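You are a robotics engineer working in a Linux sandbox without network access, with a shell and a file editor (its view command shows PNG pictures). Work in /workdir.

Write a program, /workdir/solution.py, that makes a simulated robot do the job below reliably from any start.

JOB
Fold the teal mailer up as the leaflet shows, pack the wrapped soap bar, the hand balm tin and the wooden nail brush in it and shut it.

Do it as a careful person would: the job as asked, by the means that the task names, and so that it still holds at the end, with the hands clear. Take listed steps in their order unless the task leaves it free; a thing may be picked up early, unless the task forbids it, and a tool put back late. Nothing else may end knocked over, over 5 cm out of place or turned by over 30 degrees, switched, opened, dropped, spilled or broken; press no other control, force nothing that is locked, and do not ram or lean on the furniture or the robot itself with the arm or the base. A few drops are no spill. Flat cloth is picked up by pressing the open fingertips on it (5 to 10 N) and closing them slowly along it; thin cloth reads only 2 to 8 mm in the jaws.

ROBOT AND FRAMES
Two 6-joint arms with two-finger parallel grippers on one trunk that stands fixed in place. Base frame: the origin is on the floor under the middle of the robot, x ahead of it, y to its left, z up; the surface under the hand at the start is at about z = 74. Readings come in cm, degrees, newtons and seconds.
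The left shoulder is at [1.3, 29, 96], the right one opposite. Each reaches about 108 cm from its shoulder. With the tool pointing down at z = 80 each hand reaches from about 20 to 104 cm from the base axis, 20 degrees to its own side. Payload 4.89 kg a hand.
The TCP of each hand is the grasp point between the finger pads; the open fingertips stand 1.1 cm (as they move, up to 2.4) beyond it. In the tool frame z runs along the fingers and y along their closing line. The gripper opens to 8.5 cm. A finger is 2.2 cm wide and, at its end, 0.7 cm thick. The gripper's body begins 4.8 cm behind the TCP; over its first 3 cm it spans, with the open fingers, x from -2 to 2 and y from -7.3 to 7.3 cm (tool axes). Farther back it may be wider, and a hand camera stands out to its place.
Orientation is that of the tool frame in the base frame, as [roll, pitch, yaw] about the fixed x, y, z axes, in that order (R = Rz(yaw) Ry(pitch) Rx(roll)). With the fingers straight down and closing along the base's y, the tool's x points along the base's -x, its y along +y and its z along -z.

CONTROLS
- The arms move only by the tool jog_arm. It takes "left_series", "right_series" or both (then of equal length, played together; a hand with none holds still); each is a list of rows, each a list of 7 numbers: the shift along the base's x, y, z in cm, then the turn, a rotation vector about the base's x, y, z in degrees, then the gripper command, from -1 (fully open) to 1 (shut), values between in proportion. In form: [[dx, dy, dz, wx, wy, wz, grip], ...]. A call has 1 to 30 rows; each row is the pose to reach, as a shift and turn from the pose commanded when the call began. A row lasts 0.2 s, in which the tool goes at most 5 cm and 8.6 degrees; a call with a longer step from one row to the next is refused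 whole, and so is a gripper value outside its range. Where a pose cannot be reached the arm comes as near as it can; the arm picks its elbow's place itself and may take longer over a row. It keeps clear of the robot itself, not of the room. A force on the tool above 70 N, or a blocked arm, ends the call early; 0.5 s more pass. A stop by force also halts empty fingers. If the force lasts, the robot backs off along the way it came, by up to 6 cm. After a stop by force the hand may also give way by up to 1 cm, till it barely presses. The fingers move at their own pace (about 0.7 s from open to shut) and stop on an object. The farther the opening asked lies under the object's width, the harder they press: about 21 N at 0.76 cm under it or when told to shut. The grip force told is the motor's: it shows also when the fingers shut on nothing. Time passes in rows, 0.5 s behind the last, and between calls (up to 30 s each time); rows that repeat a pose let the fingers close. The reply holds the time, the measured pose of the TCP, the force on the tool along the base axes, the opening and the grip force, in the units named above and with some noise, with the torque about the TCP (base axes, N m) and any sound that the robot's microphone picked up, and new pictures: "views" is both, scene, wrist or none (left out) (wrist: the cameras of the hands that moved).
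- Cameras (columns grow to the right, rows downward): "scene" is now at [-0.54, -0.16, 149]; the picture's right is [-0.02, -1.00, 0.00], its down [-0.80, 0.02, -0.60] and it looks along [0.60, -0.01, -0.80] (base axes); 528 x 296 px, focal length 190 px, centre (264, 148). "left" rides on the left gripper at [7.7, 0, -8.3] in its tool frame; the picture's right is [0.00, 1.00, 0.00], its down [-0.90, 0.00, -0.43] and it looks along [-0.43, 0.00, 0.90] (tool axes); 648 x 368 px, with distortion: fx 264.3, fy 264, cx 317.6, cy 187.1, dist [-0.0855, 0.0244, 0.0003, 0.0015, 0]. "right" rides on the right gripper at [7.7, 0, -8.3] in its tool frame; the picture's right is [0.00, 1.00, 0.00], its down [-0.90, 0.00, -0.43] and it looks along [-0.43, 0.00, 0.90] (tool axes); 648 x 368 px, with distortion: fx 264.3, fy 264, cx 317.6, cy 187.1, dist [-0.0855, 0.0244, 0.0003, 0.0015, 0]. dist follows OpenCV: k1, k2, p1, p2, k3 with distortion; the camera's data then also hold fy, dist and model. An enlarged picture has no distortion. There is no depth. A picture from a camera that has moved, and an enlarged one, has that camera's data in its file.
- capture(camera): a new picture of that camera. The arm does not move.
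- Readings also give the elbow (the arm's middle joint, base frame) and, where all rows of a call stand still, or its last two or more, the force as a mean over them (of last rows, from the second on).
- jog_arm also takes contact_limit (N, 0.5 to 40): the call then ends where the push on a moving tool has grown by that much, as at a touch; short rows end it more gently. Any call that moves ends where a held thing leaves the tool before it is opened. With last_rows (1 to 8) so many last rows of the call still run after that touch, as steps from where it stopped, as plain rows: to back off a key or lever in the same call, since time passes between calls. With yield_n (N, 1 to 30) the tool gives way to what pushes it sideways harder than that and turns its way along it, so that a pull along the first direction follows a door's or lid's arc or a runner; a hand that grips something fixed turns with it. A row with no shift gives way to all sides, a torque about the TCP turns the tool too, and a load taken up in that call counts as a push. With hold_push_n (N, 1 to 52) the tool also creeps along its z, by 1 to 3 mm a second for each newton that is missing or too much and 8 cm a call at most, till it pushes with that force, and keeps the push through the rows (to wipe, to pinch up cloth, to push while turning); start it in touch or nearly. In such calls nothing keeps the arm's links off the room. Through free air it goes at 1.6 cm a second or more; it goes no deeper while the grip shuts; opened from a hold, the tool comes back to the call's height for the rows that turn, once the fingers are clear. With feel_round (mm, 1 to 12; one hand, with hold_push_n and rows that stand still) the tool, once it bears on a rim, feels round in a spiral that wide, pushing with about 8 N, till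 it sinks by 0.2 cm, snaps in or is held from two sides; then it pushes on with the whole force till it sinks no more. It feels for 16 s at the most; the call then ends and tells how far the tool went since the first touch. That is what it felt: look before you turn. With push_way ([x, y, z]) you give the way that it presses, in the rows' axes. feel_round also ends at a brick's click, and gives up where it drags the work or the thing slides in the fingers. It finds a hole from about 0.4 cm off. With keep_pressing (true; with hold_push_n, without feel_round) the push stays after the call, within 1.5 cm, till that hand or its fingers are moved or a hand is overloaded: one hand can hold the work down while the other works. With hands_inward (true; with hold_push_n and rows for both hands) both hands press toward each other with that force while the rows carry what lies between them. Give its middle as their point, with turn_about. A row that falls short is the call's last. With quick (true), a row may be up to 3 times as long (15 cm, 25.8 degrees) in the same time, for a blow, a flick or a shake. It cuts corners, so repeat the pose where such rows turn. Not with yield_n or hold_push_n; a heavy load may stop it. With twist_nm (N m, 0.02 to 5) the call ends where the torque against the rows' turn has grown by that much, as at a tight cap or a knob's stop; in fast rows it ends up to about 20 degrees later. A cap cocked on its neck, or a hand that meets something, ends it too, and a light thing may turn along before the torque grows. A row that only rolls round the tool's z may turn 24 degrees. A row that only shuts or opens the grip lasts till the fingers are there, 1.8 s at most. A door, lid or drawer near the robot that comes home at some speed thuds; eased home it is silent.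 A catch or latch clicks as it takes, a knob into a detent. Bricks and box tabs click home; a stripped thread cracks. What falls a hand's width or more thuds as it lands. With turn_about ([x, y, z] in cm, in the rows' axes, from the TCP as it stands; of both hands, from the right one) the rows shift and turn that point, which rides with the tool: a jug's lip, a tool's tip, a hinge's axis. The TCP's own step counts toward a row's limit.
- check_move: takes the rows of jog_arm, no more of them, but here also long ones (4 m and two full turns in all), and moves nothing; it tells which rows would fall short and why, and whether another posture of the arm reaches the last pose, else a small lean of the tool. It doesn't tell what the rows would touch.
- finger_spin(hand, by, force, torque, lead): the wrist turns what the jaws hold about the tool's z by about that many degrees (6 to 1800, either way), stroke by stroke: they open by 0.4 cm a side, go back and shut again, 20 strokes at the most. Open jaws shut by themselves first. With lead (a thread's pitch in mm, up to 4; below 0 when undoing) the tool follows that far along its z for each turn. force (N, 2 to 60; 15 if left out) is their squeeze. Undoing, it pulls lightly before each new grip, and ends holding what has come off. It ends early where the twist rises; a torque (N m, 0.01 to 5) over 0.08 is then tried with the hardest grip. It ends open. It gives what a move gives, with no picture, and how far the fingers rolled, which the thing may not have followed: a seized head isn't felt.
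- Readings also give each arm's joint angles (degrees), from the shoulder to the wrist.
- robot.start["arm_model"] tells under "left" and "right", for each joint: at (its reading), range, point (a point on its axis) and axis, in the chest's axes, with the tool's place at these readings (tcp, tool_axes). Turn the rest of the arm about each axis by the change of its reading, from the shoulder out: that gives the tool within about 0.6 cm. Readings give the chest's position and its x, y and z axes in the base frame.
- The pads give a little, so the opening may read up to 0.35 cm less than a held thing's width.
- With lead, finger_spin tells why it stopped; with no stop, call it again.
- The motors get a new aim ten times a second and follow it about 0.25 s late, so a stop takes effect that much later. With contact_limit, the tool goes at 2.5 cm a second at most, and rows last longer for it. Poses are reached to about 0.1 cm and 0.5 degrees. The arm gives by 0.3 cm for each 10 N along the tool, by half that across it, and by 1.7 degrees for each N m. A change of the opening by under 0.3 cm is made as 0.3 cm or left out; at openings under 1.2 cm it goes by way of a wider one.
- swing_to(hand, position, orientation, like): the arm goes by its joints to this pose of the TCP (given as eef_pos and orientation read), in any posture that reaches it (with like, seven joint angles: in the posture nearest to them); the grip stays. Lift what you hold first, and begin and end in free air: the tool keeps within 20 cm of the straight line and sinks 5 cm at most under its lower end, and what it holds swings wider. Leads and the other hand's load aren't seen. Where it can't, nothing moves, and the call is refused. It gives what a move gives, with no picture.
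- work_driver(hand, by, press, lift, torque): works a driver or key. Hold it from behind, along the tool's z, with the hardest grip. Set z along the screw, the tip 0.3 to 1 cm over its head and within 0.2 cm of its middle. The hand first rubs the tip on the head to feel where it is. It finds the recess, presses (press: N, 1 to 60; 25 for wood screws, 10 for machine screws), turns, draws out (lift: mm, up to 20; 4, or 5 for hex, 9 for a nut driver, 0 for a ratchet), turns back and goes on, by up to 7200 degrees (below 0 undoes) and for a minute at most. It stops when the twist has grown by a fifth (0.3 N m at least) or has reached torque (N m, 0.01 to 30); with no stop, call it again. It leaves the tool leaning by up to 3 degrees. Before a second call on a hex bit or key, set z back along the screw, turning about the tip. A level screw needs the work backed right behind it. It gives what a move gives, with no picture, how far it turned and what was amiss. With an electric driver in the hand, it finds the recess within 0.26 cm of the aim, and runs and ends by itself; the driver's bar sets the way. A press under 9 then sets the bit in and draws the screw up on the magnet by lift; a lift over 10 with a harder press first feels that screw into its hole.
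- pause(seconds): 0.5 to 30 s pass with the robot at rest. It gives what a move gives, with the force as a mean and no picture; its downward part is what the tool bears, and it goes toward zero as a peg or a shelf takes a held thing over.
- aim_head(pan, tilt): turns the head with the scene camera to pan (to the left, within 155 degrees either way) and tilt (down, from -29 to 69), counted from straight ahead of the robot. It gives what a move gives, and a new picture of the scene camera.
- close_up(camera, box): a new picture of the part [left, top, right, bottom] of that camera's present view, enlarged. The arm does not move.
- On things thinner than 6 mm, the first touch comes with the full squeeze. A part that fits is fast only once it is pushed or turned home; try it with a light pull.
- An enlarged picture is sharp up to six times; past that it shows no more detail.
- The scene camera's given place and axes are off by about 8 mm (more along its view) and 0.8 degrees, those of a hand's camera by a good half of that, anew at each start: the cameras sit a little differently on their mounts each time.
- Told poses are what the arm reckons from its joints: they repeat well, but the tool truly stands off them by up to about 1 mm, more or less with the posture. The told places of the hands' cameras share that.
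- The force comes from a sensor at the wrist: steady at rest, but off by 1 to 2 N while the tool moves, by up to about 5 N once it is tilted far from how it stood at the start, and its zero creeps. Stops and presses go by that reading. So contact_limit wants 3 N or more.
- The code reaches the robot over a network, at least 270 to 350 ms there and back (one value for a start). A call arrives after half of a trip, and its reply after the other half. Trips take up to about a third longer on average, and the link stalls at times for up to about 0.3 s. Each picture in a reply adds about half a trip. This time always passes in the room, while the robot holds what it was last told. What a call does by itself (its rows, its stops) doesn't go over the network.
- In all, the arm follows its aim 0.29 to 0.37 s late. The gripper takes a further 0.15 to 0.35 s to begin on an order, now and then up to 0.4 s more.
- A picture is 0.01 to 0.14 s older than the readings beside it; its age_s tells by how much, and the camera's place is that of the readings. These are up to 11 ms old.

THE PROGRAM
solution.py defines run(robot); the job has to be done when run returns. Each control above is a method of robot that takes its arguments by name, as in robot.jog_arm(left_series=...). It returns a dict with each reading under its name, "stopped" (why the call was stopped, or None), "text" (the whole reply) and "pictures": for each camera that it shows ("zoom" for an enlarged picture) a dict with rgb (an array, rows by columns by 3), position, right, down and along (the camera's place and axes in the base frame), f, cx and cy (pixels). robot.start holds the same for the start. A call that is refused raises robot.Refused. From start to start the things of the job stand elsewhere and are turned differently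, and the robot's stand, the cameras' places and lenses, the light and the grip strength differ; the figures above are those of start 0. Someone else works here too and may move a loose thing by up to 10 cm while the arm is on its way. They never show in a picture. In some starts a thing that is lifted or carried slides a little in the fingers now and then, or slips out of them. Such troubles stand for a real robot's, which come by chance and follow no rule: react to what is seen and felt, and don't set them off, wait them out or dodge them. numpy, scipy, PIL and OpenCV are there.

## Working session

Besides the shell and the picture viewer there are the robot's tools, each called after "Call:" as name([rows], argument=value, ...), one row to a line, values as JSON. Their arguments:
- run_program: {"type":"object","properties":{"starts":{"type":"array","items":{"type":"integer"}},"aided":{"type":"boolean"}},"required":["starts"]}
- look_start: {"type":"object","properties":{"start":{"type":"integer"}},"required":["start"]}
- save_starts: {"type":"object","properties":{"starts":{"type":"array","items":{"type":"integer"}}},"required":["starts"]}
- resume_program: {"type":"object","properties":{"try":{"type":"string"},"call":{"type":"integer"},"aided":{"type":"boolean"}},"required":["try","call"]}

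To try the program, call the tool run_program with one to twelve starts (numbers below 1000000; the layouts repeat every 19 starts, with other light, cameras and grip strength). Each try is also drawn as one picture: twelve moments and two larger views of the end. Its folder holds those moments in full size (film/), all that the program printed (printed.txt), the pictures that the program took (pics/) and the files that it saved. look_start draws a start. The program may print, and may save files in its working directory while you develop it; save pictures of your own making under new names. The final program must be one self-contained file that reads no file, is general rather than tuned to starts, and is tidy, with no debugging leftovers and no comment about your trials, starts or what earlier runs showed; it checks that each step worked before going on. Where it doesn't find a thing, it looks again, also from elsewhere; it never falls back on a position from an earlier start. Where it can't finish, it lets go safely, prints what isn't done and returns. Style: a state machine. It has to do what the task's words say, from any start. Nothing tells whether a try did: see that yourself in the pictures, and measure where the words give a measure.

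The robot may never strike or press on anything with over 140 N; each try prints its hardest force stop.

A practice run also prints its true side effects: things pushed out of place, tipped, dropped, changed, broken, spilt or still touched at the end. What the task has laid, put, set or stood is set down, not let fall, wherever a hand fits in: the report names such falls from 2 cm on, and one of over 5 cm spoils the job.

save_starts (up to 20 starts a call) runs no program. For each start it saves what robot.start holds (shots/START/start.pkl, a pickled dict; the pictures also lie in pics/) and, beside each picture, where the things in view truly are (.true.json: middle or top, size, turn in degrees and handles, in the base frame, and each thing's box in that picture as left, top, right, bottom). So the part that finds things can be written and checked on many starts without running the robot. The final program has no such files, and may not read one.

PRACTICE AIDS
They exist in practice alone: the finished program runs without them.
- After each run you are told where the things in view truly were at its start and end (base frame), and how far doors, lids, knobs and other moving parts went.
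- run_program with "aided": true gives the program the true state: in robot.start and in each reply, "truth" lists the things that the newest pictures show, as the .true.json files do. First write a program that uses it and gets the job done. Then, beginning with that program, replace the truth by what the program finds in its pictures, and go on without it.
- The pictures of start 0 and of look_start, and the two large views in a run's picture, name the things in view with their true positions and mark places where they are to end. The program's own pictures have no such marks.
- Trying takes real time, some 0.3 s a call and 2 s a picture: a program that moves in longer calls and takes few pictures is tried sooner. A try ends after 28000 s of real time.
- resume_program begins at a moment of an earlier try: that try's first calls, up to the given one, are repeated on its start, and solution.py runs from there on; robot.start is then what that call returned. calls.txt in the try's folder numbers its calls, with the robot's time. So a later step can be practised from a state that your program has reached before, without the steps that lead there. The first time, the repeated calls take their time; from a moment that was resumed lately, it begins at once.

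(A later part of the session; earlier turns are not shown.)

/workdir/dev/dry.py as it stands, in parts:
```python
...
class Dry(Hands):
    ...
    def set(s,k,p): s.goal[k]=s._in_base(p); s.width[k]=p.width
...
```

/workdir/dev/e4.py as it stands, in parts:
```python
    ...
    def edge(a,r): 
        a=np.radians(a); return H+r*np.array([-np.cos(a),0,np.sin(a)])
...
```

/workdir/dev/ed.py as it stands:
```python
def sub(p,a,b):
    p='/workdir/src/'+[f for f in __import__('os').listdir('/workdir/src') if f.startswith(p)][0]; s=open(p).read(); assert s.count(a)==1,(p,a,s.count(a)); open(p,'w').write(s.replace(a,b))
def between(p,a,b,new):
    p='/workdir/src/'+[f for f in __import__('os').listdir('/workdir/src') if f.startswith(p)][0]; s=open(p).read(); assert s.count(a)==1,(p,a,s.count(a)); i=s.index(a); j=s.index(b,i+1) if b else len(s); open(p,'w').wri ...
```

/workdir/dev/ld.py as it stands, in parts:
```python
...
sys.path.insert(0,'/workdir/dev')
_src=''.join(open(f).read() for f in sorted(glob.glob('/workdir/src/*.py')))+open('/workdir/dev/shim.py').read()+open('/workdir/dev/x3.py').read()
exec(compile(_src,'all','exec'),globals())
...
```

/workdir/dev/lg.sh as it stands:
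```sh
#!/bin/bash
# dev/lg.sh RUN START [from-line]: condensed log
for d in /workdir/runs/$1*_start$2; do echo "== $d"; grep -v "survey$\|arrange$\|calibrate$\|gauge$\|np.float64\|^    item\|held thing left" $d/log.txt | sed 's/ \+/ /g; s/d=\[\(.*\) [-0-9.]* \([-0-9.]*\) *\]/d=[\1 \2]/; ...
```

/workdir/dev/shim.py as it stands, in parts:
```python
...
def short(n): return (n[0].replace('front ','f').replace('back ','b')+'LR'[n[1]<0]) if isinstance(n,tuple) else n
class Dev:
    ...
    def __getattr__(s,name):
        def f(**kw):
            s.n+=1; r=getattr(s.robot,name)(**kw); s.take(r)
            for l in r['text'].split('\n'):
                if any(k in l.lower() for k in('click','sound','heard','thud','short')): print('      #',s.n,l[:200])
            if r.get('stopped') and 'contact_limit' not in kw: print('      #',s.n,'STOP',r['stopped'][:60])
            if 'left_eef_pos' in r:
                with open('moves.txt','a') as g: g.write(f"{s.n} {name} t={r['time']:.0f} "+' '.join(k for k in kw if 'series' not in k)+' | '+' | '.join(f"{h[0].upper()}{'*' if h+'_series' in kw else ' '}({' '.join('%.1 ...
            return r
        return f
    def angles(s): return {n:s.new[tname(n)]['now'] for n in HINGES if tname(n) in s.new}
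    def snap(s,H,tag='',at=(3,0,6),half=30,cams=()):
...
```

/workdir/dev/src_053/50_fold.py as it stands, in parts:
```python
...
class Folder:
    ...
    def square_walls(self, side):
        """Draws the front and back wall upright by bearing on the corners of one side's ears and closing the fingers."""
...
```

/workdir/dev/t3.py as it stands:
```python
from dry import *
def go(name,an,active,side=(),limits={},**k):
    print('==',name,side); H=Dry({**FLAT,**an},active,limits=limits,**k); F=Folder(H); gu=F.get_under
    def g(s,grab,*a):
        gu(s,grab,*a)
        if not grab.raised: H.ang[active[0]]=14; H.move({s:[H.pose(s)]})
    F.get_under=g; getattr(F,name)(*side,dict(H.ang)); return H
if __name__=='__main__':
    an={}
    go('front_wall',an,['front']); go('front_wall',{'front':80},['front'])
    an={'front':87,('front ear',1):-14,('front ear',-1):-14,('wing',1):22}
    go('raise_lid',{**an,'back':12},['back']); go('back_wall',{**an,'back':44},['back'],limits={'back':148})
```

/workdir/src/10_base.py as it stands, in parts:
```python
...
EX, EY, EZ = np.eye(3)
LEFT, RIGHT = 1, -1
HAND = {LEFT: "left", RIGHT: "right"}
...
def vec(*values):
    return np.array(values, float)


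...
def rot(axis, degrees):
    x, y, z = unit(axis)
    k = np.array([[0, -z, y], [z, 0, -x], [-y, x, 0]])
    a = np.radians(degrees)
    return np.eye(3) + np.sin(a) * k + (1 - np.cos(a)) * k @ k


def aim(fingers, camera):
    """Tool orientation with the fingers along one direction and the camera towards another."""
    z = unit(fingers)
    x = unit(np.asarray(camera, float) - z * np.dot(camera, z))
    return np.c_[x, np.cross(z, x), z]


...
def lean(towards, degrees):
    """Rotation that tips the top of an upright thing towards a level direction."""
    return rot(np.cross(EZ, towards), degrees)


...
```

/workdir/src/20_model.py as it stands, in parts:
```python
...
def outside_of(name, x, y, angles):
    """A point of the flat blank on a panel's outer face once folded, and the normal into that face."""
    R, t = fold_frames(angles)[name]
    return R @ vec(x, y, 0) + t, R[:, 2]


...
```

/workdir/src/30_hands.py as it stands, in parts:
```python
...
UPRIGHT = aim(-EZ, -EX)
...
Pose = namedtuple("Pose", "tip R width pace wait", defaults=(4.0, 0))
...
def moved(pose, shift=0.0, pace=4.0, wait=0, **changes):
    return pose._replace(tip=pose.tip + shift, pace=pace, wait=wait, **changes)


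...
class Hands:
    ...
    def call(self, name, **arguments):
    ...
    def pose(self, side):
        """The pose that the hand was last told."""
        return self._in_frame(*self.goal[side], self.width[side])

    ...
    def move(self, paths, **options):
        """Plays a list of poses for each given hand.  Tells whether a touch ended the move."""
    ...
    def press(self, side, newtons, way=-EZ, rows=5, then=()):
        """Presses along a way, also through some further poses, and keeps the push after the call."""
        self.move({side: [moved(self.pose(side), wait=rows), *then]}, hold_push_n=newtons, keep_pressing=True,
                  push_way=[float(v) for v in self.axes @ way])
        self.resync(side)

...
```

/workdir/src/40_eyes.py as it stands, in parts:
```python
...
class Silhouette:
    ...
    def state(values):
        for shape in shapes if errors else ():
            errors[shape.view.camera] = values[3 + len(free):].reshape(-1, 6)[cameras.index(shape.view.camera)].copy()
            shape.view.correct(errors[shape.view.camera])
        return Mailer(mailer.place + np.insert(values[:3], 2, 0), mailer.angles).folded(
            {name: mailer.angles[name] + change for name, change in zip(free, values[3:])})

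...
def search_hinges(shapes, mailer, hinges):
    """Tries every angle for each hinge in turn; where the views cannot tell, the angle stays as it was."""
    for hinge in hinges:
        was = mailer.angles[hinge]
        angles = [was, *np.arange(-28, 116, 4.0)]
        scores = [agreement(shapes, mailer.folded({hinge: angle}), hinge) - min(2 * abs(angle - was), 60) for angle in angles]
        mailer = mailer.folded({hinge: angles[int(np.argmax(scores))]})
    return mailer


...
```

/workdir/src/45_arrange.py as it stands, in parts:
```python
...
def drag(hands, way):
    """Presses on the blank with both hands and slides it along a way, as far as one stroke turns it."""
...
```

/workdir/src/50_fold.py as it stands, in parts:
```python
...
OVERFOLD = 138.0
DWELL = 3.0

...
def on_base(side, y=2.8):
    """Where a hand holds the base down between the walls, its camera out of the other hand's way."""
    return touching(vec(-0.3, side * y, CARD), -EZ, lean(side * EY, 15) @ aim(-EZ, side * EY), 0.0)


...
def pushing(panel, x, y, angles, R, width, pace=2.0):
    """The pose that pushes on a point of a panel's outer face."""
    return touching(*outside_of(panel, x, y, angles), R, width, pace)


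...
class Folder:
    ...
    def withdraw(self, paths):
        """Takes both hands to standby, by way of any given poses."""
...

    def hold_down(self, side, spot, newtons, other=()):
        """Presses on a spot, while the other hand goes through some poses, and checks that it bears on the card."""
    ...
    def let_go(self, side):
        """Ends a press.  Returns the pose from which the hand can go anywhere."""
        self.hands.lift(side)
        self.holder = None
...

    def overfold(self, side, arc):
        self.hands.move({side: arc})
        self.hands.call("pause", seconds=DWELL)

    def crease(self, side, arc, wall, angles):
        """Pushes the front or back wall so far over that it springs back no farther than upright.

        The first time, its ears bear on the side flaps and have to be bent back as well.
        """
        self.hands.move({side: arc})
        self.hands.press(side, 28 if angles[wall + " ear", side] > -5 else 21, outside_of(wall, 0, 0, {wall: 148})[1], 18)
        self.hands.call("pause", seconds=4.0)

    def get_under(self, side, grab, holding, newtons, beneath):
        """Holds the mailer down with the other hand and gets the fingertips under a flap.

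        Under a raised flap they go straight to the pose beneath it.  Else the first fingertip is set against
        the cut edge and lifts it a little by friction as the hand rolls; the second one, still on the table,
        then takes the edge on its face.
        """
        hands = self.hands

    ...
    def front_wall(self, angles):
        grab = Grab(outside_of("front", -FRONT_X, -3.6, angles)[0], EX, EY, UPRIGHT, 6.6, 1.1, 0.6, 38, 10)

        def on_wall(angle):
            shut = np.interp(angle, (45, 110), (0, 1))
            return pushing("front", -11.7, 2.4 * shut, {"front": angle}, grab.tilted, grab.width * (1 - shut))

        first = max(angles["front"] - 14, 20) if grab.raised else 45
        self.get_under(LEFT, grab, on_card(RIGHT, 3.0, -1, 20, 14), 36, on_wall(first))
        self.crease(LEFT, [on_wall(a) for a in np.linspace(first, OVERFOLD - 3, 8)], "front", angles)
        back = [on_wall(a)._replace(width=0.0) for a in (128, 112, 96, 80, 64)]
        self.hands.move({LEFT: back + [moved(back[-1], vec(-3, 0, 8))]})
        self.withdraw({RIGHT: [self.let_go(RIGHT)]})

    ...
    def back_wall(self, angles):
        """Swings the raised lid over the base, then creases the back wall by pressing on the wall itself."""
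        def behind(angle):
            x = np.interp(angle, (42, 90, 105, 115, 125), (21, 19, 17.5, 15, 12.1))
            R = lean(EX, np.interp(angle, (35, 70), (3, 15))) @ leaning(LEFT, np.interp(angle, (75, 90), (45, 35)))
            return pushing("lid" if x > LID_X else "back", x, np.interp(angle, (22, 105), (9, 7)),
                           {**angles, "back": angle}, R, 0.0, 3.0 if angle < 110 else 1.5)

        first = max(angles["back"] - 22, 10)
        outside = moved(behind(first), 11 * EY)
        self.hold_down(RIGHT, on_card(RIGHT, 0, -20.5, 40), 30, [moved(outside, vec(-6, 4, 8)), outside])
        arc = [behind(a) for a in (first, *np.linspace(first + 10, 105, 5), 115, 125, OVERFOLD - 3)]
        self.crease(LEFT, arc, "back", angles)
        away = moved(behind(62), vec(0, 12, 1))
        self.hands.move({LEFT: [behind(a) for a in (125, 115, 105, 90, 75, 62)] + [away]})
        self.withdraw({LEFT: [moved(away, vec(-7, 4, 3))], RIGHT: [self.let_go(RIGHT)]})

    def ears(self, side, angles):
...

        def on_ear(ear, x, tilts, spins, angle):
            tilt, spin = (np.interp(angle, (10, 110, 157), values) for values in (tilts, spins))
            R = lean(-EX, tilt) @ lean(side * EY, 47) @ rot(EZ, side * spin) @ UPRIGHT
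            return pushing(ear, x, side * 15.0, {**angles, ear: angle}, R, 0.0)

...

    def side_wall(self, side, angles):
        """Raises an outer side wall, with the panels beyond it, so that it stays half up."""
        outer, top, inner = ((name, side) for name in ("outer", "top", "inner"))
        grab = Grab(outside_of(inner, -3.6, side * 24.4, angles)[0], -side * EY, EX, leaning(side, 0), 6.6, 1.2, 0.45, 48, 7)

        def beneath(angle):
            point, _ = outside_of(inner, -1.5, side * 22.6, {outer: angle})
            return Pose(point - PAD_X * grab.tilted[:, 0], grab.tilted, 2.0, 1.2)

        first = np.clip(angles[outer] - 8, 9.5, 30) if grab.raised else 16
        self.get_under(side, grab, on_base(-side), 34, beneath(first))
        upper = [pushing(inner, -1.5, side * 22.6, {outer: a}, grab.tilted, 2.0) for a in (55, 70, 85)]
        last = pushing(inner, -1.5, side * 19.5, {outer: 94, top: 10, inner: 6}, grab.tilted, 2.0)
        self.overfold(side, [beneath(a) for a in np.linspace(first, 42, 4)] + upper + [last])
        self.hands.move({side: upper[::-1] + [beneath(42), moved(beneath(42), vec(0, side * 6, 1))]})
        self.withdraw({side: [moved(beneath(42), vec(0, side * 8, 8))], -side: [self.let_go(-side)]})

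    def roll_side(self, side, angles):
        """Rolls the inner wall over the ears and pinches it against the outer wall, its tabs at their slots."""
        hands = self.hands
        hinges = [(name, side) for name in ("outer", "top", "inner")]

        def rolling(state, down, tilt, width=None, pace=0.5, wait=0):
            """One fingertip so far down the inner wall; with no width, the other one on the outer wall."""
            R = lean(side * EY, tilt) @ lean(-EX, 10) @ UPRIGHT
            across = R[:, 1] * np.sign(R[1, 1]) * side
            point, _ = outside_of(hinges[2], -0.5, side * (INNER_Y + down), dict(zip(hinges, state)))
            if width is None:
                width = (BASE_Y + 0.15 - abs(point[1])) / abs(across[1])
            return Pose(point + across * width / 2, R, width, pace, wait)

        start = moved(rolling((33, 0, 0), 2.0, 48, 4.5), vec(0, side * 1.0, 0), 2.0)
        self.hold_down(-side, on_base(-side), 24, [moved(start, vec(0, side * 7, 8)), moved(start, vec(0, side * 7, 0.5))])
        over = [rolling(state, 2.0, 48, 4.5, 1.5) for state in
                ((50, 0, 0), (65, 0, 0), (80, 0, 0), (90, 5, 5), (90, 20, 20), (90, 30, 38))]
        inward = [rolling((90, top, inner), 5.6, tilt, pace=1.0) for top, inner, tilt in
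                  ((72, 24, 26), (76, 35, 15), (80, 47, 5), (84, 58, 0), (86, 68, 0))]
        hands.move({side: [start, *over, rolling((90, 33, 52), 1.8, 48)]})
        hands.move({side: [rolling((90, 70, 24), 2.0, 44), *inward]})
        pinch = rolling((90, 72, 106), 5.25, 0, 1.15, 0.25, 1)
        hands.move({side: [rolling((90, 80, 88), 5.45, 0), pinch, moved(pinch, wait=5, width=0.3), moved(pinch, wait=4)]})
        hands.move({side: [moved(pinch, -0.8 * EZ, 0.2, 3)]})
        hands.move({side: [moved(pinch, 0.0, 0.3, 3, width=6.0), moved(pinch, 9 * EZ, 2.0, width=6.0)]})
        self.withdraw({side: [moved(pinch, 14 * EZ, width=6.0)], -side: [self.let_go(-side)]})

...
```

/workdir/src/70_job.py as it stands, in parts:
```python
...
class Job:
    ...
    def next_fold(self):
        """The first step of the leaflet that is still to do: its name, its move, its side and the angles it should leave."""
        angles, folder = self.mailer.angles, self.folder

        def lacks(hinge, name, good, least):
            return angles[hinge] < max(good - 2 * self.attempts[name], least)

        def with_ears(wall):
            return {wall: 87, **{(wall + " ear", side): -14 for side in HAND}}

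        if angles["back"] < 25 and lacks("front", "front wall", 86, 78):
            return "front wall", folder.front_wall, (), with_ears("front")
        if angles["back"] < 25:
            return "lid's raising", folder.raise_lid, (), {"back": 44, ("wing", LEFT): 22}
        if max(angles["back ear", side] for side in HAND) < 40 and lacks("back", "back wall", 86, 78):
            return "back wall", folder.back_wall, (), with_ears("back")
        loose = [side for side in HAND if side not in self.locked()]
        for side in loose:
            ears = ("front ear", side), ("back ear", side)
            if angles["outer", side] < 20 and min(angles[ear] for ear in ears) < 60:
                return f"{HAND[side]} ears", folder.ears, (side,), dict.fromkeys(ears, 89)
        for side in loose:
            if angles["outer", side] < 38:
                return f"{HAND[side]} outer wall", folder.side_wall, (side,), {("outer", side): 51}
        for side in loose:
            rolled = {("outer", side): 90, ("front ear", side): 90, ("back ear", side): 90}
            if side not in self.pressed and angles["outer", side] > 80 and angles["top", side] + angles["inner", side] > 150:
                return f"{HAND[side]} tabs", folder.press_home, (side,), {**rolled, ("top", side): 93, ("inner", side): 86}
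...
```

Call:
run_program(starts=[12,1,5], aided=true)

```text
start 12: the program ran to its end; ended at 634 s after 226 calls; force stops 0; side effects: none; picture: runs/058_start12/film.png
truly, at the start (base frame, cm): teal mailer middle [53.2, 3.0, 74.1], turned -87.0 degrees; wrapped soap bar middle [43.5, 34.6, 75.0], turned -22.0 degrees; teal mailer inside top [53.6, 3.0, 74.3], turned -87.0 degrees; hand balm tin middle [64.5, -27.9, 74.9], turned 95.0 degrees; wooden nail brush middle [45.6, -28.2, 75.0], turned -145.0 degrees; teal mailer left inner wall middle [52.1, 24.2, 74.1], turned to 0.0 degrees (shut 90.0, open 0.0); teal mailer left wall top middle [52.2, 20.7, 74.1], turned to 0.0 degrees (shut 90.0, open 0.0); teal mailer left back ear middle [62.2, 17.0, 74.1], turned to 0.0 degrees (shut 90.0, open 0.0); teal mailer left outer wall middle [52.4, 17.1, 74.1], turned to 0.0 degrees (shut 90.0, open 0.0); teal mailer left lid wing middle [72.3, 16.2, 74.1], turned to 0.0 degrees (shut 90.0, open 0.0); teal mailer left front ear middle [42.7, 16.0, 74.1], turned to -0.0 degrees (shut 90.0, open 0.0); teal mailer right inner wall middle [54.3, -18.2, 74.1], turned to 0.0 degrees (shut 90.0, open 0.0); leaflet middle [87.0, -32.5, 87.3], turned -94.0 degrees; teal mailer right wall top middle [54.1, -14.7, 74.1], turned to 0.0 degrees (shut 90.0, open 0.0); teal mailer back wall middle [63.1, 3.5, 74.1], turned to -0.0 degrees (shut 90.0, open 0.0); teal mailer right outer wall middle [53.9, -11.1, 74.1], turned to 0.0 degrees (shut 90.0, open 0.0)
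truly, at the end (base frame, cm): teal mailer middle [53.7, 7.9, 74.1], turned -100.0 degrees; wrapped soap bar middle [41.5, 37.7, 75.0], turned -22.0 degrees; teal mailer inside top [54.1, 7.8, 74.3], turned -100.0 degrees; hand balm tin middle [64.5, -27.9, 74.9], turned 95.0 degrees; wooden nail brush middle [52.1, -33.4, 75.0], turned -145.0 degrees; teal mailer left inner wall middle [56.7, 24.9, 82.1], turned to 1.4 degrees (shut 90.0, open 0.0); teal mailer left lid wing middle [61.6, 16.8, 87.5], turned to 79.7 degrees (shut 90.0, open 0.0); teal mailer left wall top middle [56.4, 23.4, 78.9], turned to 19.9 degrees (shut 90.0, open 0.0); teal mailer left front ear middle [51.5, 19.0, 77.6], turned to 88.1 degrees (shut 90.0, open 0.0); teal mailer right lid wing middle [59.3, -5.3, 87.3], turned to 19.7 degrees (shut 90.0, open 0.0); teal mailer right inner wall middle [50.2, -12.5, 76.3], turned to -0.5 degrees (shut 90.0, open 0.0); teal mailer left outer wall middle [56.0, 20.9, 76.4], turned to 43.0 degrees (shut 90.0, open 0.0); teal mailer tuck flap middle [63.7, 6.2, 96.3], turned to 0.0 degrees (shut 90.0, open 0.0); teal mailer right wall top middle [50.7, -9.5, 74.5], turned to 29.6 degrees (shut 90.0, open 0.0); teal mailer front wall middle [46.7, 9.1, 77.3], turned to 82.4 degrees (shut 90.0, open 0.0); teal mailer lid middle [62.2, 6.4, 87.0], turned to -1.3 degrees (shut 90.0, open 0.0)
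truly, parts that move: teal mailer left inner wall turns from 90 (shut) to 0 (open) degrees: 0 at the start, 0 to 10.6 on the way, 1.4 at the end; teal mailer left wall top turns from 90 (shut) to 0 (open) degrees: 0 at the start, 0 to 40.3 on the way, 19.9 at the end; teal mailer left back ear turns from 90 (shut) to 0 (open) degrees: 0 at the start, -74.4 to 0.1 on the way, -36.8 at the end; teal mailer left outer wall turns from 90 (shut) to 0 (open) degrees: 0 at the start, 0 to 81.5 on the way, 43 at the end; teal mailer left lid wing turns from 90 (shut) to 0 (open) degrees: 0 at the start, 0 to 139.2 on the way, 79.7 at the end; teal mailer left front ear turns from 90 (shut) to 0 (open) degrees: -0 at the start, -58.6 to 172 on the way, 88.1 at the end; teal mailer right inner wall turns from 90 (shut) to 0 (open) degrees: 0 at the start, -0.9 to 6 on the way, -0.5 at the end; teal mailer right wall top turns from 90 (shut) to 0 (open) degrees: 0 at the start, -0.3 to 29.6 on the way, 29.6 at the end

start 1: the program ran to its end; ended at 773 s after 277 calls; force stops 1, the hardest at 70 N; side effects: none; picture: runs/058_start1/film.png
truly, at the start (base frame, cm): teal mailer middle [66.3, 5.7, 74.1], turned -97.0 degrees; wrapped soap bar middle [52.6, 26.2, 75.0], turned 129.0 degrees; teal mailer inside top [66.7, 5.6, 74.3], turned -97.0 degrees; hand balm tin middle [55.0, -26.4, 74.9], turned -104.0 degrees; wooden nail brush middle [70.8, -27.6, 75.0], turned 79.0 degrees; teal mailer left front ear middle [58.2, 20.2, 74.1], turned to -0.0 degrees (shut 90.0, open 0.0); teal mailer left wall top middle [68.4, 23.2, 74.1], turned to 0.0 degrees (shut 90.0, open 0.0); teal mailer left outer wall middle [67.9, 19.7, 74.1], turned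 to 0.0 degrees (shut 90.0, open 0.0); teal mailer left inner wall middle [68.8, 26.7, 74.1], turned to 0.0 degrees (shut 90.0, open 0.0); teal mailer front wall middle [56.5, 6.8, 74.1], turned to 0.0 degrees (shut 90.0, open 0.0); teal mailer right inner wall middle [63.8, -15.4, 74.1], turned to 0.0 degrees (shut 90.0, open 0.0); teal mailer left back ear middle [77.6, 17.9, 74.1], turned to 0.0 degrees (shut 90.0, open 0.0); teal mailer right wall top middle [64.2, -11.9, 74.1], turned to 0.0 degrees (shut 90.0, open 0.0); teal mailer right outer wall middle [64.6, -8.3, 74.1], turned to 0.0 degrees (shut 90.0, open 0.0); teal mailer right front ear middle [55.0, -6.6, 74.1], turned to -0.0 degrees (shut 90.0, open 0.0); teal mailer back wall middle [76.1, 4.5, 74.1], turned to -0.0 degrees (shut 90.0, open 0.0)
truly, at the end (base frame, cm): teal mailer middle [67.3, 4.0, 74.1], turned -116.0 degrees; wrapped soap bar middle [53.7, 42.4, 75.0], turned 130.0 degrees; teal mailer inside top [67.7, 3.9, 74.3], turned -116.0 degrees; hand balm tin middle [55.0, -26.4, 74.9], turned -104.0 degrees; wooden nail brush middle [70.8, -27.6, 75.0], turned 79.0 degrees; teal mailer right inner wall middle [59.5, -12.0, 81.9], turned to 1.1 degrees (shut 90.0, open 0.0); teal mailer right lid wing middle [68.7, -10.1, 87.3], turned to 0.0 degrees (shut 90.0, open 0.0); teal mailer right wall top middle [60.5, -10.0, 79.1], turned to 3.6 degrees (shut 90.0, open 0.0); teal mailer right outer wall middle [61.6, -7.7, 76.5], turned to 46.4 degrees (shut 90.0, open 0.0); teal mailer right front ear middle [59.4, -3.4, 77.4], turned to 97.9 degrees (shut 90.0, open 0.0)
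truly, parts that move: teal mailer left front ear turns from 90 (shut) to 0 (open) degrees: -0 at the start, -75.7 to 155.1 on the way, 88.2 at the end; teal mailer left wall top turns from 90 (shut) to 0 (open) degrees: 0 at the start, -2.8 to 67.9 on the way, 23.4 at the end; teal mailer left outer wall turns from 90 (shut) to 0 (open) degrees: 0 at the start, 0 to 91.4 on the way, 51.9 at the end; teal mailer left inner wall turns from 90 (shut) to 0 (open) degrees: 0 at the start, 0 to 128.3 on the way, 76.8 at the end; teal mailer front wall turns from 90 (shut) to 0 (open) degrees: 0 at the start, 0 to 160.4 on the way, 86.9 at the end; teal mailer right inner wall turns from 90 (shut) to 0 (open) degrees: 0 at the start, 0 to 11 on the way, 1.1 at the end; teal mailer left back ear turns from 90 (shut) to 0 (open) degrees: 0 at the start, -64.5 to 152.9 on the way, 87.8 at the end; teal mailer right wall top turns from 90 (shut) to 0 (open) degrees: 0 at the start, -0.3 to 15.7 on the way, 3.6 at the end

start 5: the program ran to its end; ended at 848 s after 291 calls; force stops 1, the hardest at 70 N; side effects: none; picture: runs/058_start5/film.png
truly, at the start (base frame, cm): teal mailer middle [66.6, -5.9, 74.1], turned 159.0 degrees; wrapped soap bar middle [52.0, 28.8, 75.0], turned -2.0 degrees; teal mailer inside top [66.5, -6.2, 74.3], turned 159.0 degrees; hand balm tin middle [52.1, -40.1, 74.9], turned -14.0 degrees; wooden nail brush middle [42.4, -31.2, 75.0], turned -100.0 degrees; teal mailer tuck flap middle [56.2, -32.9, 74.1], turned to -0.0 degrees (shut 90.0, open 0.0); teal mailer right front ear middle [57.6, 8.1, 74.1], turned to -0.0 degrees (shut 90.0, open 0.0); leaflet middle [88.9, -45.8, 87.3], turned -100.0 degrees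; teal mailer left lid wing middle [70.9, -28.7, 74.1], turned to 0.0 degrees (shut 90.0, open 0.0); teal mailer right wall top middle [50.1, 0.5, 74.1], turned to 0.0 degrees (shut 90.0, open 0.0); teal mailer right inner wall middle [46.8, 1.8, 74.1], turned to 0.0 degrees (shut 90.0, open 0.0); teal mailer right outer wall middle [53.5, -0.8, 74.1], turned to 0.0 degrees (shut 90.0, open 0.0); teal mailer lid middle [59.6, -24.2, 74.1], turned to 0.0 degrees (shut 90.0, open 0.0); teal mailer front wall middle [70.2, 3.4, 74.1], turned to 0.0 degrees (shut 90.0, open 0.0); teal mailer right back ear middle [50.5, -10.1, 74.1], turned to 0.0 degrees (shut 90.0, open 0.0); teal mailer right lid wing middle [48.2, -20.0, 74.1], turned to 0.0 degrees (shut 90.0, open 0.0)
truly, at the end (base frame, cm): teal mailer middle [57.5, 3.2, 74.1], turned -110.0 degrees; wrapped soap bar middle [52.1, 37.6, 75.0], turned -1.0 degrees; teal mailer inside top [57.9, 3.1, 74.3], turned -110.0 degrees; hand balm tin middle [52.1, -40.1, 74.9], turned -14.0 degrees; wooden nail brush middle [42.4, -31.2, 75.0], turned -100.0 degrees; teal mailer right inner wall middle [51.5, -13.6, 81.8], turned to 1.0 degrees (shut 90.0, open 0.0); teal mailer right lid wing middle [60.8, -10.8, 87.2], turned to 0.1 degrees (shut 90.0, open 0.0); teal mailer right wall top middle [52.3, -11.5, 79.0], turned to 7.4 degrees (shut 90.0, open 0.0); teal mailer right front ear middle [45.1, -5.9, 77.3], turned to -40.6 degrees (shut 90.0, open 0.0); teal mailer right outer wall middle [53.1, -9.2, 76.4], turned to 44.6 degrees (shut 90.0, open 0.0); teal mailer left wall top middle [62.3, 16.5, 80.1], turned to 30.0 degrees (shut 90.0, open 0.0); teal mailer left inner wall middle [61.2, 13.6, 81.0],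 turned to 80.0 degrees (shut 90.0, open 0.0); teal mailer left lid wing middle [66.6, 11.6, 87.4], turned to 58.5 degrees (shut 90.0, open 0.0); teal mailer left front ear middle [57.6, 14.4, 77.3], turned to 88.8 degrees (shut 90.0, open 0.0); teal mailer tuck flap middle [65.7, 0.3, 96.4], turned to 0.0 degrees (shut 90.0, open 0.0); teal mailer right back ear middle [57.7, -8.1, 77.5], turned to 88.3 degrees (shut 90.0, open 0.0)
truly, parts that move: teal mailer tuck flap turns from 90 (shut) to 0 (open) degrees: -0 at the start, -0 to -0 on the way, 0 at the end; teal mailer right front ear turns from 90 (shut) to 0 (open) degrees: -0 at the start, -75.9 to -0 on the way, -40.6 at the end; teal mailer left lid wing turns from 90 (shut) to 0 (open) degrees: 0 at the start, 0 to 106.8 on the way, 58.5 at the end; teal mailer right wall top turns from 90 (shut) to 0 (open) degrees: 0 at the start, -0.3 to 19.7 on the way, 7.4 at the end; teal mailer right inner wall turns from 90 (shut) to 0 (open) degrees: 0 at the start, 0 to 11.9 on the way, 1 at the end; teal mailer right outer wall turns from 90 (shut) to 0 (open) degrees: 0 at the start, 0 to 90.2 on the way, 44.6 at the end; teal mailer lid turns from 90 (shut) to 0 (open) degrees: 0 at the start, -12.8 to 6.8 on the way, -0.3 at the end; teal mailer front wall turns from 90 (shut) to 0 (open) degrees: 0 at the start, 0 to 160.5 on the way, 89.8 at the end
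```

```bash
cd /workdir; W=250 dev/lg.sh 058 12 2; W=250 dev/lg.sh 058 1 2 | tail -n +4; W=250 dev/lg.sh 058 5 2 | tail -n +5
```

```text
== /workdir/runs/058_start12
[33 t=66] recover | putting the nail brush aside |  [53.3 3.01 73.95 2.86] d=[ 0.1 0.01 -0.14] 
[53 t=104] folding: front wall |  [53.6 3.1 73.95 1.84] d=[ 0.1 0. -0.16] front=91 fearL=-33 fearR=-33 
[70 t=153] folding: lid's raising |  [53.82 3.01 73.95 0.26] d=[ 0.12 0.01 0.26] front=90 back=29 lid=1(7!) fearL=-33 wingL=24(23) fearR=-33 
[85 t=199] folding: back wall |  [53.7 3.03 73.95 0.66] d=[ 0.1 0.03 -0.34] front=81(90!) back=96(161!) fearL=-32 bearL=-39(-38) wingL=19 fearR=-33 bearR=-38 
[98 t=242] folding: left ears |  [54.41 3.37 73.95 -0.19] d=[ 0.11 0.07 -0.19] front=81 back=89(90) lid=3(0) fearL=84(80) bearL=75(-38!) wingL=20(18) fearR=-33 bearR=-38 
[113 t=288] folding: right ears |  [53.67 7.9 73.95 -9.99] d=[ 0.17 0. 0.01] front=83 back=88 fearL=85(81) bearL=75(-38!) wingL=19 innerL=-3(0) fearR=92 bearR=61(57) wingR=21 
[128 t=333] folding: left outer wall |  [53.68 7.85 73.95 -9.82] d=[ 0.08 -0.05 0.18] front=83 back=82 tuck=3(0) fearL=85(88) bearL=72(-37!) wingL=36(80!) outerL=46(43) topL=12(20!) innerL=7(1!) fearR=92(90) bearR=61(57) wingR=22(20) 
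[144 t=381] folding: right outer wall |  [53.74 7.91 73.95 -9.91] d=[ 0.14 0.01 0.09] front=83 back=82 tuck=3(0) fearL=86(88) bearL=70(-37!) wingL=49(80!) outerL=45(43) topL=13(20!) innerL=8(1!) fearR=92(90) bearR=60(57) wingR=21(20) topR=17(28!) inn
[160 t=429] folding: right outer wall |  [53.78 7.88 73.95 -9.91] d=[ 0.18 -0.02 0.09] front=82 back=82 tuck=3(0) fearL=86(88) bearL=68(-37!) wingL=80 outerL=44 topL=13(20!) innerL=8(1!) fearR=92(90) bearR=61(57) wingR=22(20) topR=20(29!) innerR=12(-
[173 t=468] folding: right outer wall |  [53.8 7.89 73.95 -9.93] d=[ 0.1 -0.01 0.07] front=83 back=82 tuck=3(0) fearL=86(88) bearL=65(-37!) wingL=81 outerL=44 topL=14(20!) innerL=7(1) fearR=92(90) bearR=60(57) wingR=22(20) topR=21(29!) innerR=10(-1!)
[186 t=507] folding: right outer wall |  [53.84 7.89 73.95 -9.98] d=[ 0.14 -0.01 0.02] front=82 back=83 tuck=3(0) fearL=87 bearL=62(-37!) wingL=81 outerL=44 topL=14(20) innerL=7(1) fearR=92(90) bearR=60(57) wingR=21(20) topR=22(29!) innerR=9(-0!) 
[199 t=548] folding: right outer wall |  [53.84 7.86 73.95 -9.9 ] d=[ 0.14 -0.04 -0. ] front=83 back=82 tuck=3(0) fearL=87 bearL=58(-37!) wingL=81 outerL=45(43) topL=14(20) innerL=6(1) fearR=92(90) bearR=60(57) wingR=22(20) topR=24(29) innerR=9(-0!) 
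[212 t=588] folding: right outer wall |  [53.85 7.86 73.95 -9.96] d=[ 0.15 -0.04 0.04] front=83 back=82 tuck=3(0) fearL=87 bearL=54(-37!) wingL=81 outerL=44 topL=15(20) innerL=6(1) fearR=92(90) bearR=60(57) wingR=22(20) topR=25(30) innerR=7(-0!) 
[225 t=627] stopped, as right outer wall failed 6 times: the mailer is not folded; the nail brush is not packed; the balm tin is not packed; the soap bar is not packed; the lid is not shut

[77 t=176] folding: back wall |  [63.29 5.58 73.99 -3.85] d=[-0.11 -0.02 0.15] front=83(92!) back=93(159!) fearL=-41 bearL=-34(-32) wingL=16 fearR=1(-40!) bearR=-33 
[90 t=219] folding: left ears |  [63.31 5.61 73.99 -3.86] d=[-0.09 0.01 0.14] front=85 back=84 tuck=4(0) fearL=-41 bearL=92(89) wingL=24(22) fearR=5(-40!) bearR=-33 
[105 t=265] folding: left ears |  [ 65.85 3.14 73.99 -28.8 ] d=[-0.05 0.04 0.04 ] front=94 back=84 tuck=4(0) fearL=-34(-36) bearL=89 wingL=24(22) fearR=9(-40!) bearR=-33 
[117 t=298] folding: left ears |  [ 65.9 3.13 73.99 -28.84] d=[-0. 0.03 0.16] front=88 back=83 tuck=4(0) fearL=93(89) bearL=90(88) wingL=24(22) fearR=2(-40!) bearR=-33 
[129 t=332] folding: right ears |  [ 65.9 3.12 73.99 -28.87] d=[-0.1 0.02 0.13] front=88 back=81 tuck=4(0) fearL=93(89) bearL=91(88) wingL=25(22) fearR=-42 bearR=93(89) 
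[144 t=377] folding: right ears |  [ 66.55 3.1 73.99 -25.68] d=[-0.05 0. -0.68] front=87 back=80(82) lid=3(-0) tuck=3(0) fearL=94(89) bearL=91(88) wingL=25(22) innerL=-4(0) fearR=103(98) bearR=93(89) 
[156 t=412] folding: left outer wall |  [ 66.57 3.13 73.99 -25.58] d=[-0.03 0.03 -0.58] front=87 back=80(82) tuck=3(0) fearL=95(89!) bearL=92(89) wingL=25(22) outerL=50(48) topL=6(8) fearR=102(98) bearR=93(89) 
[172 t=458] folding: right outer wall |  [ 66.72 3.2 73.99 -25.6 ] d=[-0.08 -0. 0.04 ] front=86 back=80(82) tuck=4(0) fearL=96(89!) bearL=93(89) wingL=25(22) outerL=49 topL=7 fearR=102(98) bearR=94(89) outerR=48 topR=6(4) 
[188 t=504] folding: left inner wall |  [ 66.75 3.24 73.99 -25.73] d=[-0.05 0.04 -0.73] front=86 back=81(84) lid=3(-0) tuck=3(0) fearL=90 bearL=91(87) wingL=26(22) outerL=54(52) topL=51(37!) innerL=36(65!) fearR=102(98) bearR=95(89) outerR=48 topR=6(
[203 t=547] folding: left inner wall |  [ 66.98 3.5 73.99 -25.75] d=[-0.02 0. -0.75] front=87 back=84(86) fearL=80(88!) bearL=90(88) wingL=25(22) outerL=53 topL=29(25) innerL=66(72) fearR=102(98) bearR=96(89!) outerR=47 topR=5(4) 
[218 t=591] folding: left inner wall |  # 226 STOP stopped in row 10 (right hand): the force on the tool passed | setback at 226: a move ended early: stopped in row 10 (right hand): the force on the tool passed its limit at 70 N (the readings are fro
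[226 t=622] recover |  [ 66.98 3.88 73.99 -26.37] d=[-0.02 0.08 -0.37] front=87 back=83(86) lid=4(-0) fearL=76(88!) bearL=91(88) wingL=25(21) outerL=55 topL=68(18!) innerL=19(72!) fearR=102(98) bearR=97(89!) outerR=46 topR=5 
[233 t=636] folding: left inner wall |  [ 67.04 3.86 73.99 -26.15] d=[-0.06 0.06 -0.15] front=87 back=84(86) lid=3(-0) fearL=80(88!) bearL=89(88) wingL=24(21) outerL=53 topL=46(24!) innerL=51(74!) fearR=101(98) bearR=97(89!) outerR=46 topR=5 
[248 t=679] folding: left inner wall |  [ 67.08 3.88 73.99 -26.05] d=[-0.02 0.08 -0.05] front=88 back=84(86) lid=3(-0) fearL=90(88) bearL=89 wingL=24(21) outerL=53(52) topL=17(25!) innerL=83(75!) fearR=101(98) bearR=98(89!) outerR=46 topR=5 
[262 t=722] folding: left inner wall |  [ 67.23 4.07 73.99 -25.96] d=[-0.07 0.07 0.04] front=88 back=85(87) fearL=88 bearL=91(88) wingL=24(21) outerL=53 topL=39(23!) innerL=60(77!) fearR=101(98) bearR=99(89!) outerR=46 topR=5 
[276 t=766] stopped, as left inner wall failed 6 times: the mailer is not folded; the nail brush is not packed; the balm tin is not packed; the soap bar is not packed; the lid is not shut

[116 t=304] folding: left ears |  [53.57 3.32 73.99 -3.44] d=[-0.03 0.02 0.56] front=85 back=83 tuck=4(-0) fearL=-42 bearL=92(89) wingL=44 fearR=-42(-41) bearR=-38 innerR=-3(0) 
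[131 t=350] folding: left ears |  [ 56. 1.76 73.99 -22.48] d=[-0. 0.06 0.52] front=94 back=83 tuck=4(-0) bearL=90 wingL=46 fearR=-41 bearR=-38 
[143 t=384] folding: left ears |  [ 56.06 1.76 73.99 -22.62] d=[0.06 0.06 0.38] front=89 back=83 tuck=5(-0) fearL=90 bearL=90(89) wingL=46 fearR=-42 bearR=-38 
[155 t=420] folding: right ears |  [ 56.36 2.07 73.99 -23.3 ] d=[ 0.06 0.07 0.04 ] front=85 back=83 tuck=4(-0) fearL=91(89) bearL=91(89) wingL=47(45) innerL=-4(0) fearR=89(-41!) bearR=96(89!) topR=3(-0) 
[170 t=466] folding: left outer wall |  [ 56.38 2.1 73.99 -23.22] d=[-0.02 0.1 -0.22] front=85 back=76 tuck=4(-0) fearL=92(89) bearL=92(89) wingL=61 outerL=51 topL=4(1) fearR=88(-41!) bearR=97(89!) 
[186 t=513] folding: right outer wall |  [ 56.45 2.15 73.99 -23.21] d=[-0.05 0.05 -0.21] front=85 back=75 tuck=3(-0) fearL=93(89) bearL=92(89) wingL=61 outerL=50 topL=3(1) fearR=88(-41!) bearR=97(89!) outerR=48 topR=8 innerR=3(1) 
[202 t=559] folding: left inner wall |  [ 56.53 2.35 73.99 -23.13] d=[ 0.03 0.15 -0.13] front=84 back=79 tuck=4(-0) fearL=92(89) bearL=96(87!) wingL=58(56) outerL=62 topL=61(25!) innerL=4(62!) fearR=88(-41!) bearR=97(89!) outerR=47 topR=9 innerR=3(1)
[217 t=621] folding: left inner wall |  [ 56.85 3.02 73.99 -22.7 ] d=[0.05 0.12 0.04 ] front=91 back=80(77) lid=-3(-0) tuck=4(-0) fearL=90 bearL=90(85) wingL=57(54) outerL=63 topL=70(19!) innerL=-5(63!) fearR=87(-41!) bearR=97(89!) outerR=46 topR=9 
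[232 t=664] folding: left inner wall |  # 240 STOP stopped in row 11 (right hand): the force on the tool passed | setback at 240: a move ended early: stopped in row 11 (right hand): the force on the tool passed its limit at 70 N (the readings are fro
[240 t=696] recover |  [ 56.7 1.38 73.99 -19.98] d=[0. 0.18 0.02] front=91 back=79 tuck=4(0) fearL=100(88!) bearL=81(80) wingL=55(53) outerL=41 topL=73(22!) innerL=-1(60!) fearR=87(-41!) bearR=97(89!) outerR=45 topR=9 
[247 t=711] folding: left inner wall |  [ 57.06 2.28 73.99 -20.17] d=[-0.04 0.08 -0.17] front=90 back=83 tuck=4(0) fearL=90 bearL=112(87!) wingL=61(59) outerL=62(60) topL=25(28) innerL=71(76) fearR=87(-41!) bearR=96(88!) outerR=45 topR=9 
[261 t=754] folding: left inner wall |  [ 57.4 3.01 73.99 -19.77] d=[-0. 0.11 0.23] front=90 back=85 tuck=4(0) fearL=90 bearL=112(88!) wingL=61(59) outerL=62 topL=57(28!) innerL=39(80!) fearR=86(-41!) bearR=96(88!) outerR=44 topR=9 
[276 t=797] folding: left inner wall |  [ 57.52 3.33 73.99 -19.48] d=[0.02 0.13 0.52] front=91 back=85 tuck=4(0) fearL=90 bearL=92(88) wingL=60(58) outerL=62(59) topL=30 innerL=75(80) fearR=86(-41!) bearR=96(88!) outerR=44 topR=9 
[290 t=840] stopped, as left inner wall failed 6 times: the mailer is not folded; the nail brush is not packed; the balm tin is not packed; the soap bar is not packed; the lid is not shut
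```

```bash
cd /workdir
cd dev && python3 - <<'EOF'
from ed import *
between('50','    def crease(self','    def get_under','')
sub('50','''    def overfold(self, side, arc):
        self.hands.move({side: arc})
        self.hands.call("pause", seconds=DWELL)
''','''    def overfold(self, side, arc):
        """Pushes a flap well past where it is to stay, and gives the crease time to set."""
        self.hands.move({side: arc})
        self.hands.call("pause", seconds=DWELL)
''')
sub('50','''        self.crease(LEFT, [on_wall(a) for a in np.linspace(first, OVERFOLD - 3, 8)], "front", angles)
        back = [on_wall(a)._replace(width=0.0) for a in (128, 112, 96, 80, 64)]''','''        self.overfold(LEFT, [on_wall(a) for a in np.linspace(first, 135, 8)] + [moved(on_wall(a), pace=0.4) for a in (146, 157)])
        back = [on_wall(a)._replace(width=0.0) for a in (144, 128, 112, 96, 80, 64)]''')
sub('50','''        arc = [behind(a) for a in (first, *np.linspace(first + 10, 105, 5), 115, 125, OVERFOLD - 3)]
        self.crease(LEFT, arc, "back", angles)
''','''        arc = [behind(a) for a in (first, *np.linspace(first + 10, 105, 5), 115, 125, 135)]
        self.overfold(LEFT, arc + [moved(behind(a), pace=0.4) for a in (145, 155)])
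''')
sub('50','for a in (125, 115, 105, 90, 75, 62)]','for a in (140, 125, 115, 105, 90, 75, 62)]')
sub('50','DWELL = 3.0','DWELL = 3.5')
between('50','        def on_ear(ear','    def side_wall','''        def on_ear(ear, x, tilts, spins, angle, y=15.0):
            tilt, spin = (np.interp(angle, (10, 110, 157), values) for values in (tilts, spins))
            R = lean(-EX, tilt) @ lean(side * EY, 47) @ rot(EZ, side * spin) @ UPRIGHT
            return pushing(ear, x, side * y, {**angles, ear: angle}, R, 0.0)

        def beside(pose):
            return pose._replace(tip=vec(pose.tip[0], side * 21.5, 4), pace=3.0)

        arcs = []
        for ear, *how in (("front ear", side), -8.6, (14, 0, -14), (0, 0, 0)), (("back ear", side), 8.6, (-6, 4, 21), (0, 0, 25)):
            first = min(angles[ear], 0) - 22
            if angles[ear] < 70:
                arcs.append([on_ear(ear, *how, first, 19.0), *(on_ear(ear, *how, a) for a in np.linspace(first, 157, 10))])
        start = beside(arcs[0][0])
        self.hold_down(-side, on_base(-side, 4.0), 30, [moved(start, 9 * EZ), start])
        for arc in arcs:
            self.overfold(side, [beside(arc[0]), *arc])
            hands.move({side: [*arc[-2:-6:-1], beside(arc[-5])]})
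        self.withdraw({side: [moved(hands.pose(side), vec(-3, side * 2, 8))], -side: [self.let_go(-side)]})

''')
sub('50','''    def roll_side(self''','''    def square_walls(self, side, angles):
        """Draws the front and back wall upright by bearing on the corners of one side's ears and closing the fingers."""
        hands = self.hands
        y = np.mean([outside_of((ear, side), x, side * 14.0, angles)[0][1] for ear, x in (("front ear", -12), ("back ear", 12))])
        spot = Pose(vec(0, y, 6.9), aim(-EZ, side * EY), 8.4)
        hands.move({side: [moved(spot, vec(-4, side * 4, 10)), moved(spot, 3 * EZ, 2.5), moved(spot, 0.4 * EZ, 1.0, 1)]})
        hands.press(side, 8, rows=7)
        on = hands.pose(side)
        hands.press(side, 8, rows=0, then=[moved(on, -0.2 * k * EZ, wait=1, width=8.4 - 1.1 * k) for k in (1, 2, 3)])
        self.withdraw({side: [moved(self.let_go(side), vec(-3, 0, -4))]})

    def roll_side(self''')
sub('40','np.arange(-28, 116, 4.0)','np.arange(-44, 116, 4.0)')
sub('70','''        for side in loose:
            rolled =''','''        if len(loose) == 2 and any(lacks(wall, "squaring", 86, 0) for wall in ("front", "back")):
            return "squaring", folder.square_walls, (RIGHT,), {"front": 88, "back": 88}
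        for side in loose:
            rolled =''')
sub('70','for ear in ears) < 60:','for ear in ears) < 70:')
sub('70','lacks("front", "front wall", 86, 78)','lacks("front", "front wall", 87, 78)')
sub('70','lacks("back", "back wall", 86, 78)','lacks("back", "back wall", 87, 78)')
sub('70','{(wall + " ear", side): -14 for side in HAND}','{(wall + " ear", side): -18 for side in HAND}')
s=open('/workdir/dev/shim.py').read()
s=s.replace("""+f" {(r.get('stopped') or '')[:50]}\\n")""","""+f" {(r.get('stopped') or '')[22:50]} {s.changes()}\\n")""")
s=s.replace("    def angles(s):","""    def changes(s):
        A=s.angles(); old=s.__dict__.setdefault('old2',{}); ch={n:a for n,a in A.items() if abs(a-old.get(n,0))>0.9}; old.update(ch)
        return ' '.join(f'{short(n)}={a:.0f}' for n,a in ch.items())
    def angles(s):""")
open('/workdir/dev/shim.py','w').write(s)
EOF
cat > hook.py <<'EOF'
def until(job,D,state): return state.__name__=='fold' and 'inner' in job.next_fold()[0]
EOF
cat > t12.py <<'EOF'
from t3 import *
for e in (-18,-40):
    an={'front':89,'back':89,('front ear',1):e,('front ear',-1):e,('back ear',1):e,('back ear',-1):e,('wing',1):22}
    act=[('front ear',1),('back ear',1)]
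    go('ears',an,act,(1,),limits={a:175 for a in act})
an={'front':82,'back':82,('wing',1):22,('outer',1):50,('outer',-1):50,**{(e,k):89 for e in('front ear','back ear') for k in(1,-1)}}
go('square_walls',an,[],(-1,))
EOF
python3 t12.py | cut -c1-170; grep -A3 "setback" ../runs/058_start12/log.txt | head -8 | cut -c1-200;  grep -E "^(2[7-9]|3[0-3]) " ../runs/058_start12/moves.txt | cut -c1-160
```

```text
== ears (1,)
m1 f35 RL R.coupler/lid=0.7 R.coupler/tuck=0.9 R.coupler/wingR=1.1 | fearL=-18(0) bearL=-18(0) 
m2 f66 L LOW 13 L.pad/outerL=0.6 R.coupler/lid=0.7 L.xbox/wingL=0.9 L.spring/fearL=1.0 L.follower/topL=1.1 | fearL=155(155) bearL=-18(0) pad follower 
m3 f86 L LOW 13 R.coupler/lid=0.7 L.backing/outerL=0.9 L.xbox/wingL=0.9 L.spring/fearL=1.3 | fearL=89(155) bearL=-18(0) 
m4 f133 L LOW 12 L.coupler/wingL=-0.1 L.spring/fearL=0.2 R.coupler/lid=0.7 L.spring/bearL=0.8 L.backing/outerL=0.9 | fearL=89(155) bearL=156(156) pad follower 
m5 f153 L LOW 13 L.coupler/wingL=-0.1 L.spring/fearL=0.2 R.coupler/lid=0.7 L.backing/outerL=1.0 | fearL=89(155) bearL=89(156) 
m6 f156 R R.coupler/lid=0.7 | fearL=89(155) bearL=89(156) 
m7 f189 LR R.coupler/lid=0.8 R.coupler/tuck=0.9 | fearL=89(155) bearL=89(156) 
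== ears (1,)
m1 f35 RL R.coupler/lid=0.7 R.coupler/tuck=0.9 R.coupler/wingR=1.1 | fearL=-40(0) bearL=-40(0) 
m2 f67 L LOW 13 L.spring/fearL=0.5 R.coupler/lid=0.7 L.pad/outerL=0.7 L.xbox/wingL=0.9 L.follower/topL=1.2 | fearL=155(155) bearL=-40(0) backing pad follower 
m3 f85 L LOW 13 R.coupler/lid=0.7 L.backing/outerL=0.9 L.xbox/wingL=0.9 L.spring/fearL=1.3 | fearL=89(155) bearL=-40(0) 
m4 f139 L LOW 12 L.coupler/wingL=-0.1 L.spring/fearL=0.1 L.spring/bearL=0.4 R.coupler/lid=0.7 L.backing/outerL=0.9 | fearL=89(155) bearL=156(156) pad follower 
m5 f159 L LOW 13 L.coupler/wingL=-0.1 L.spring/fearL=0.1 R.coupler/lid=0.7 L.backing/outerL=1.0 | fearL=89(155) bearL=89(156) 
m6 f162 R R.coupler/lid=0.7 | fearL=89(155) bearL=89(156) 
m7 f195 LR Y 62 R.coupler/lid=0.8 R.coupler/tuck=0.9 | fearL=89(155) bearL=89(156) 
== square_walls (-1,)
m1 f25 R R.pad/fearR=0.6 R.pad/bearR=0.6 R.coupler/lid=0.9 R.coupler/wingR=0.9 |  
m2 f28 R R.pad/fearR=-0.1 R.pad/bearR=-0.1 R.coupler/lid=1.4 R.coupler/wingR=1.4 |  
m3 f31 R R.pad/fearR=0.7 R.pad/bearR=0.7 |  
m4 f55 LR  |  
setback at 33: the fingers closed to 2.1 cm on the nail brush
[33 t=66] recover
[34 t=70] survey
    [53.37  3.02 73.95  2.84] d=[ 0.17  0.02 -0.   -0.16]  (np.float64(31.0), np.float64(69.0)) soap[ 0.4  -0.39] balm[0.5  0.02] nail[0.3  0.28]
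27 aim_head t=55 pan tilt | L (41.9 37.0 107.4) F(0 0 -0) w0.00 | R (42.0 -31.0 107.4) F(-1 -1 0) w0.00 
29 jog_arm t=58  | L (41.9 37.0 107.4) F(-0 0 -0) w0.00 | R*(45.9 -27.9 90.7) F(-0 0 0) w6.44 
31 jog_arm t=61  | L (41.9 37.0 107.4) F(-0 0 -0) w0.00 | R*(46.2 -27.9 79.2) F(-0 -0 0) w6.44 
32 jog_arm t=63 contact_limit | L (41.9 37.0 107.4) F(-0 0 0) w0.00 | R*(46.1 -27.9 76.6) F(0 0 -0) w6.44 
33 jog_arm t=66  | L (41.9 37.0 107.4) F(-0 0 -0) w0.00 | R*(46.1 -27.9 77.1) F(-1 -0 -1) w2.15 
```

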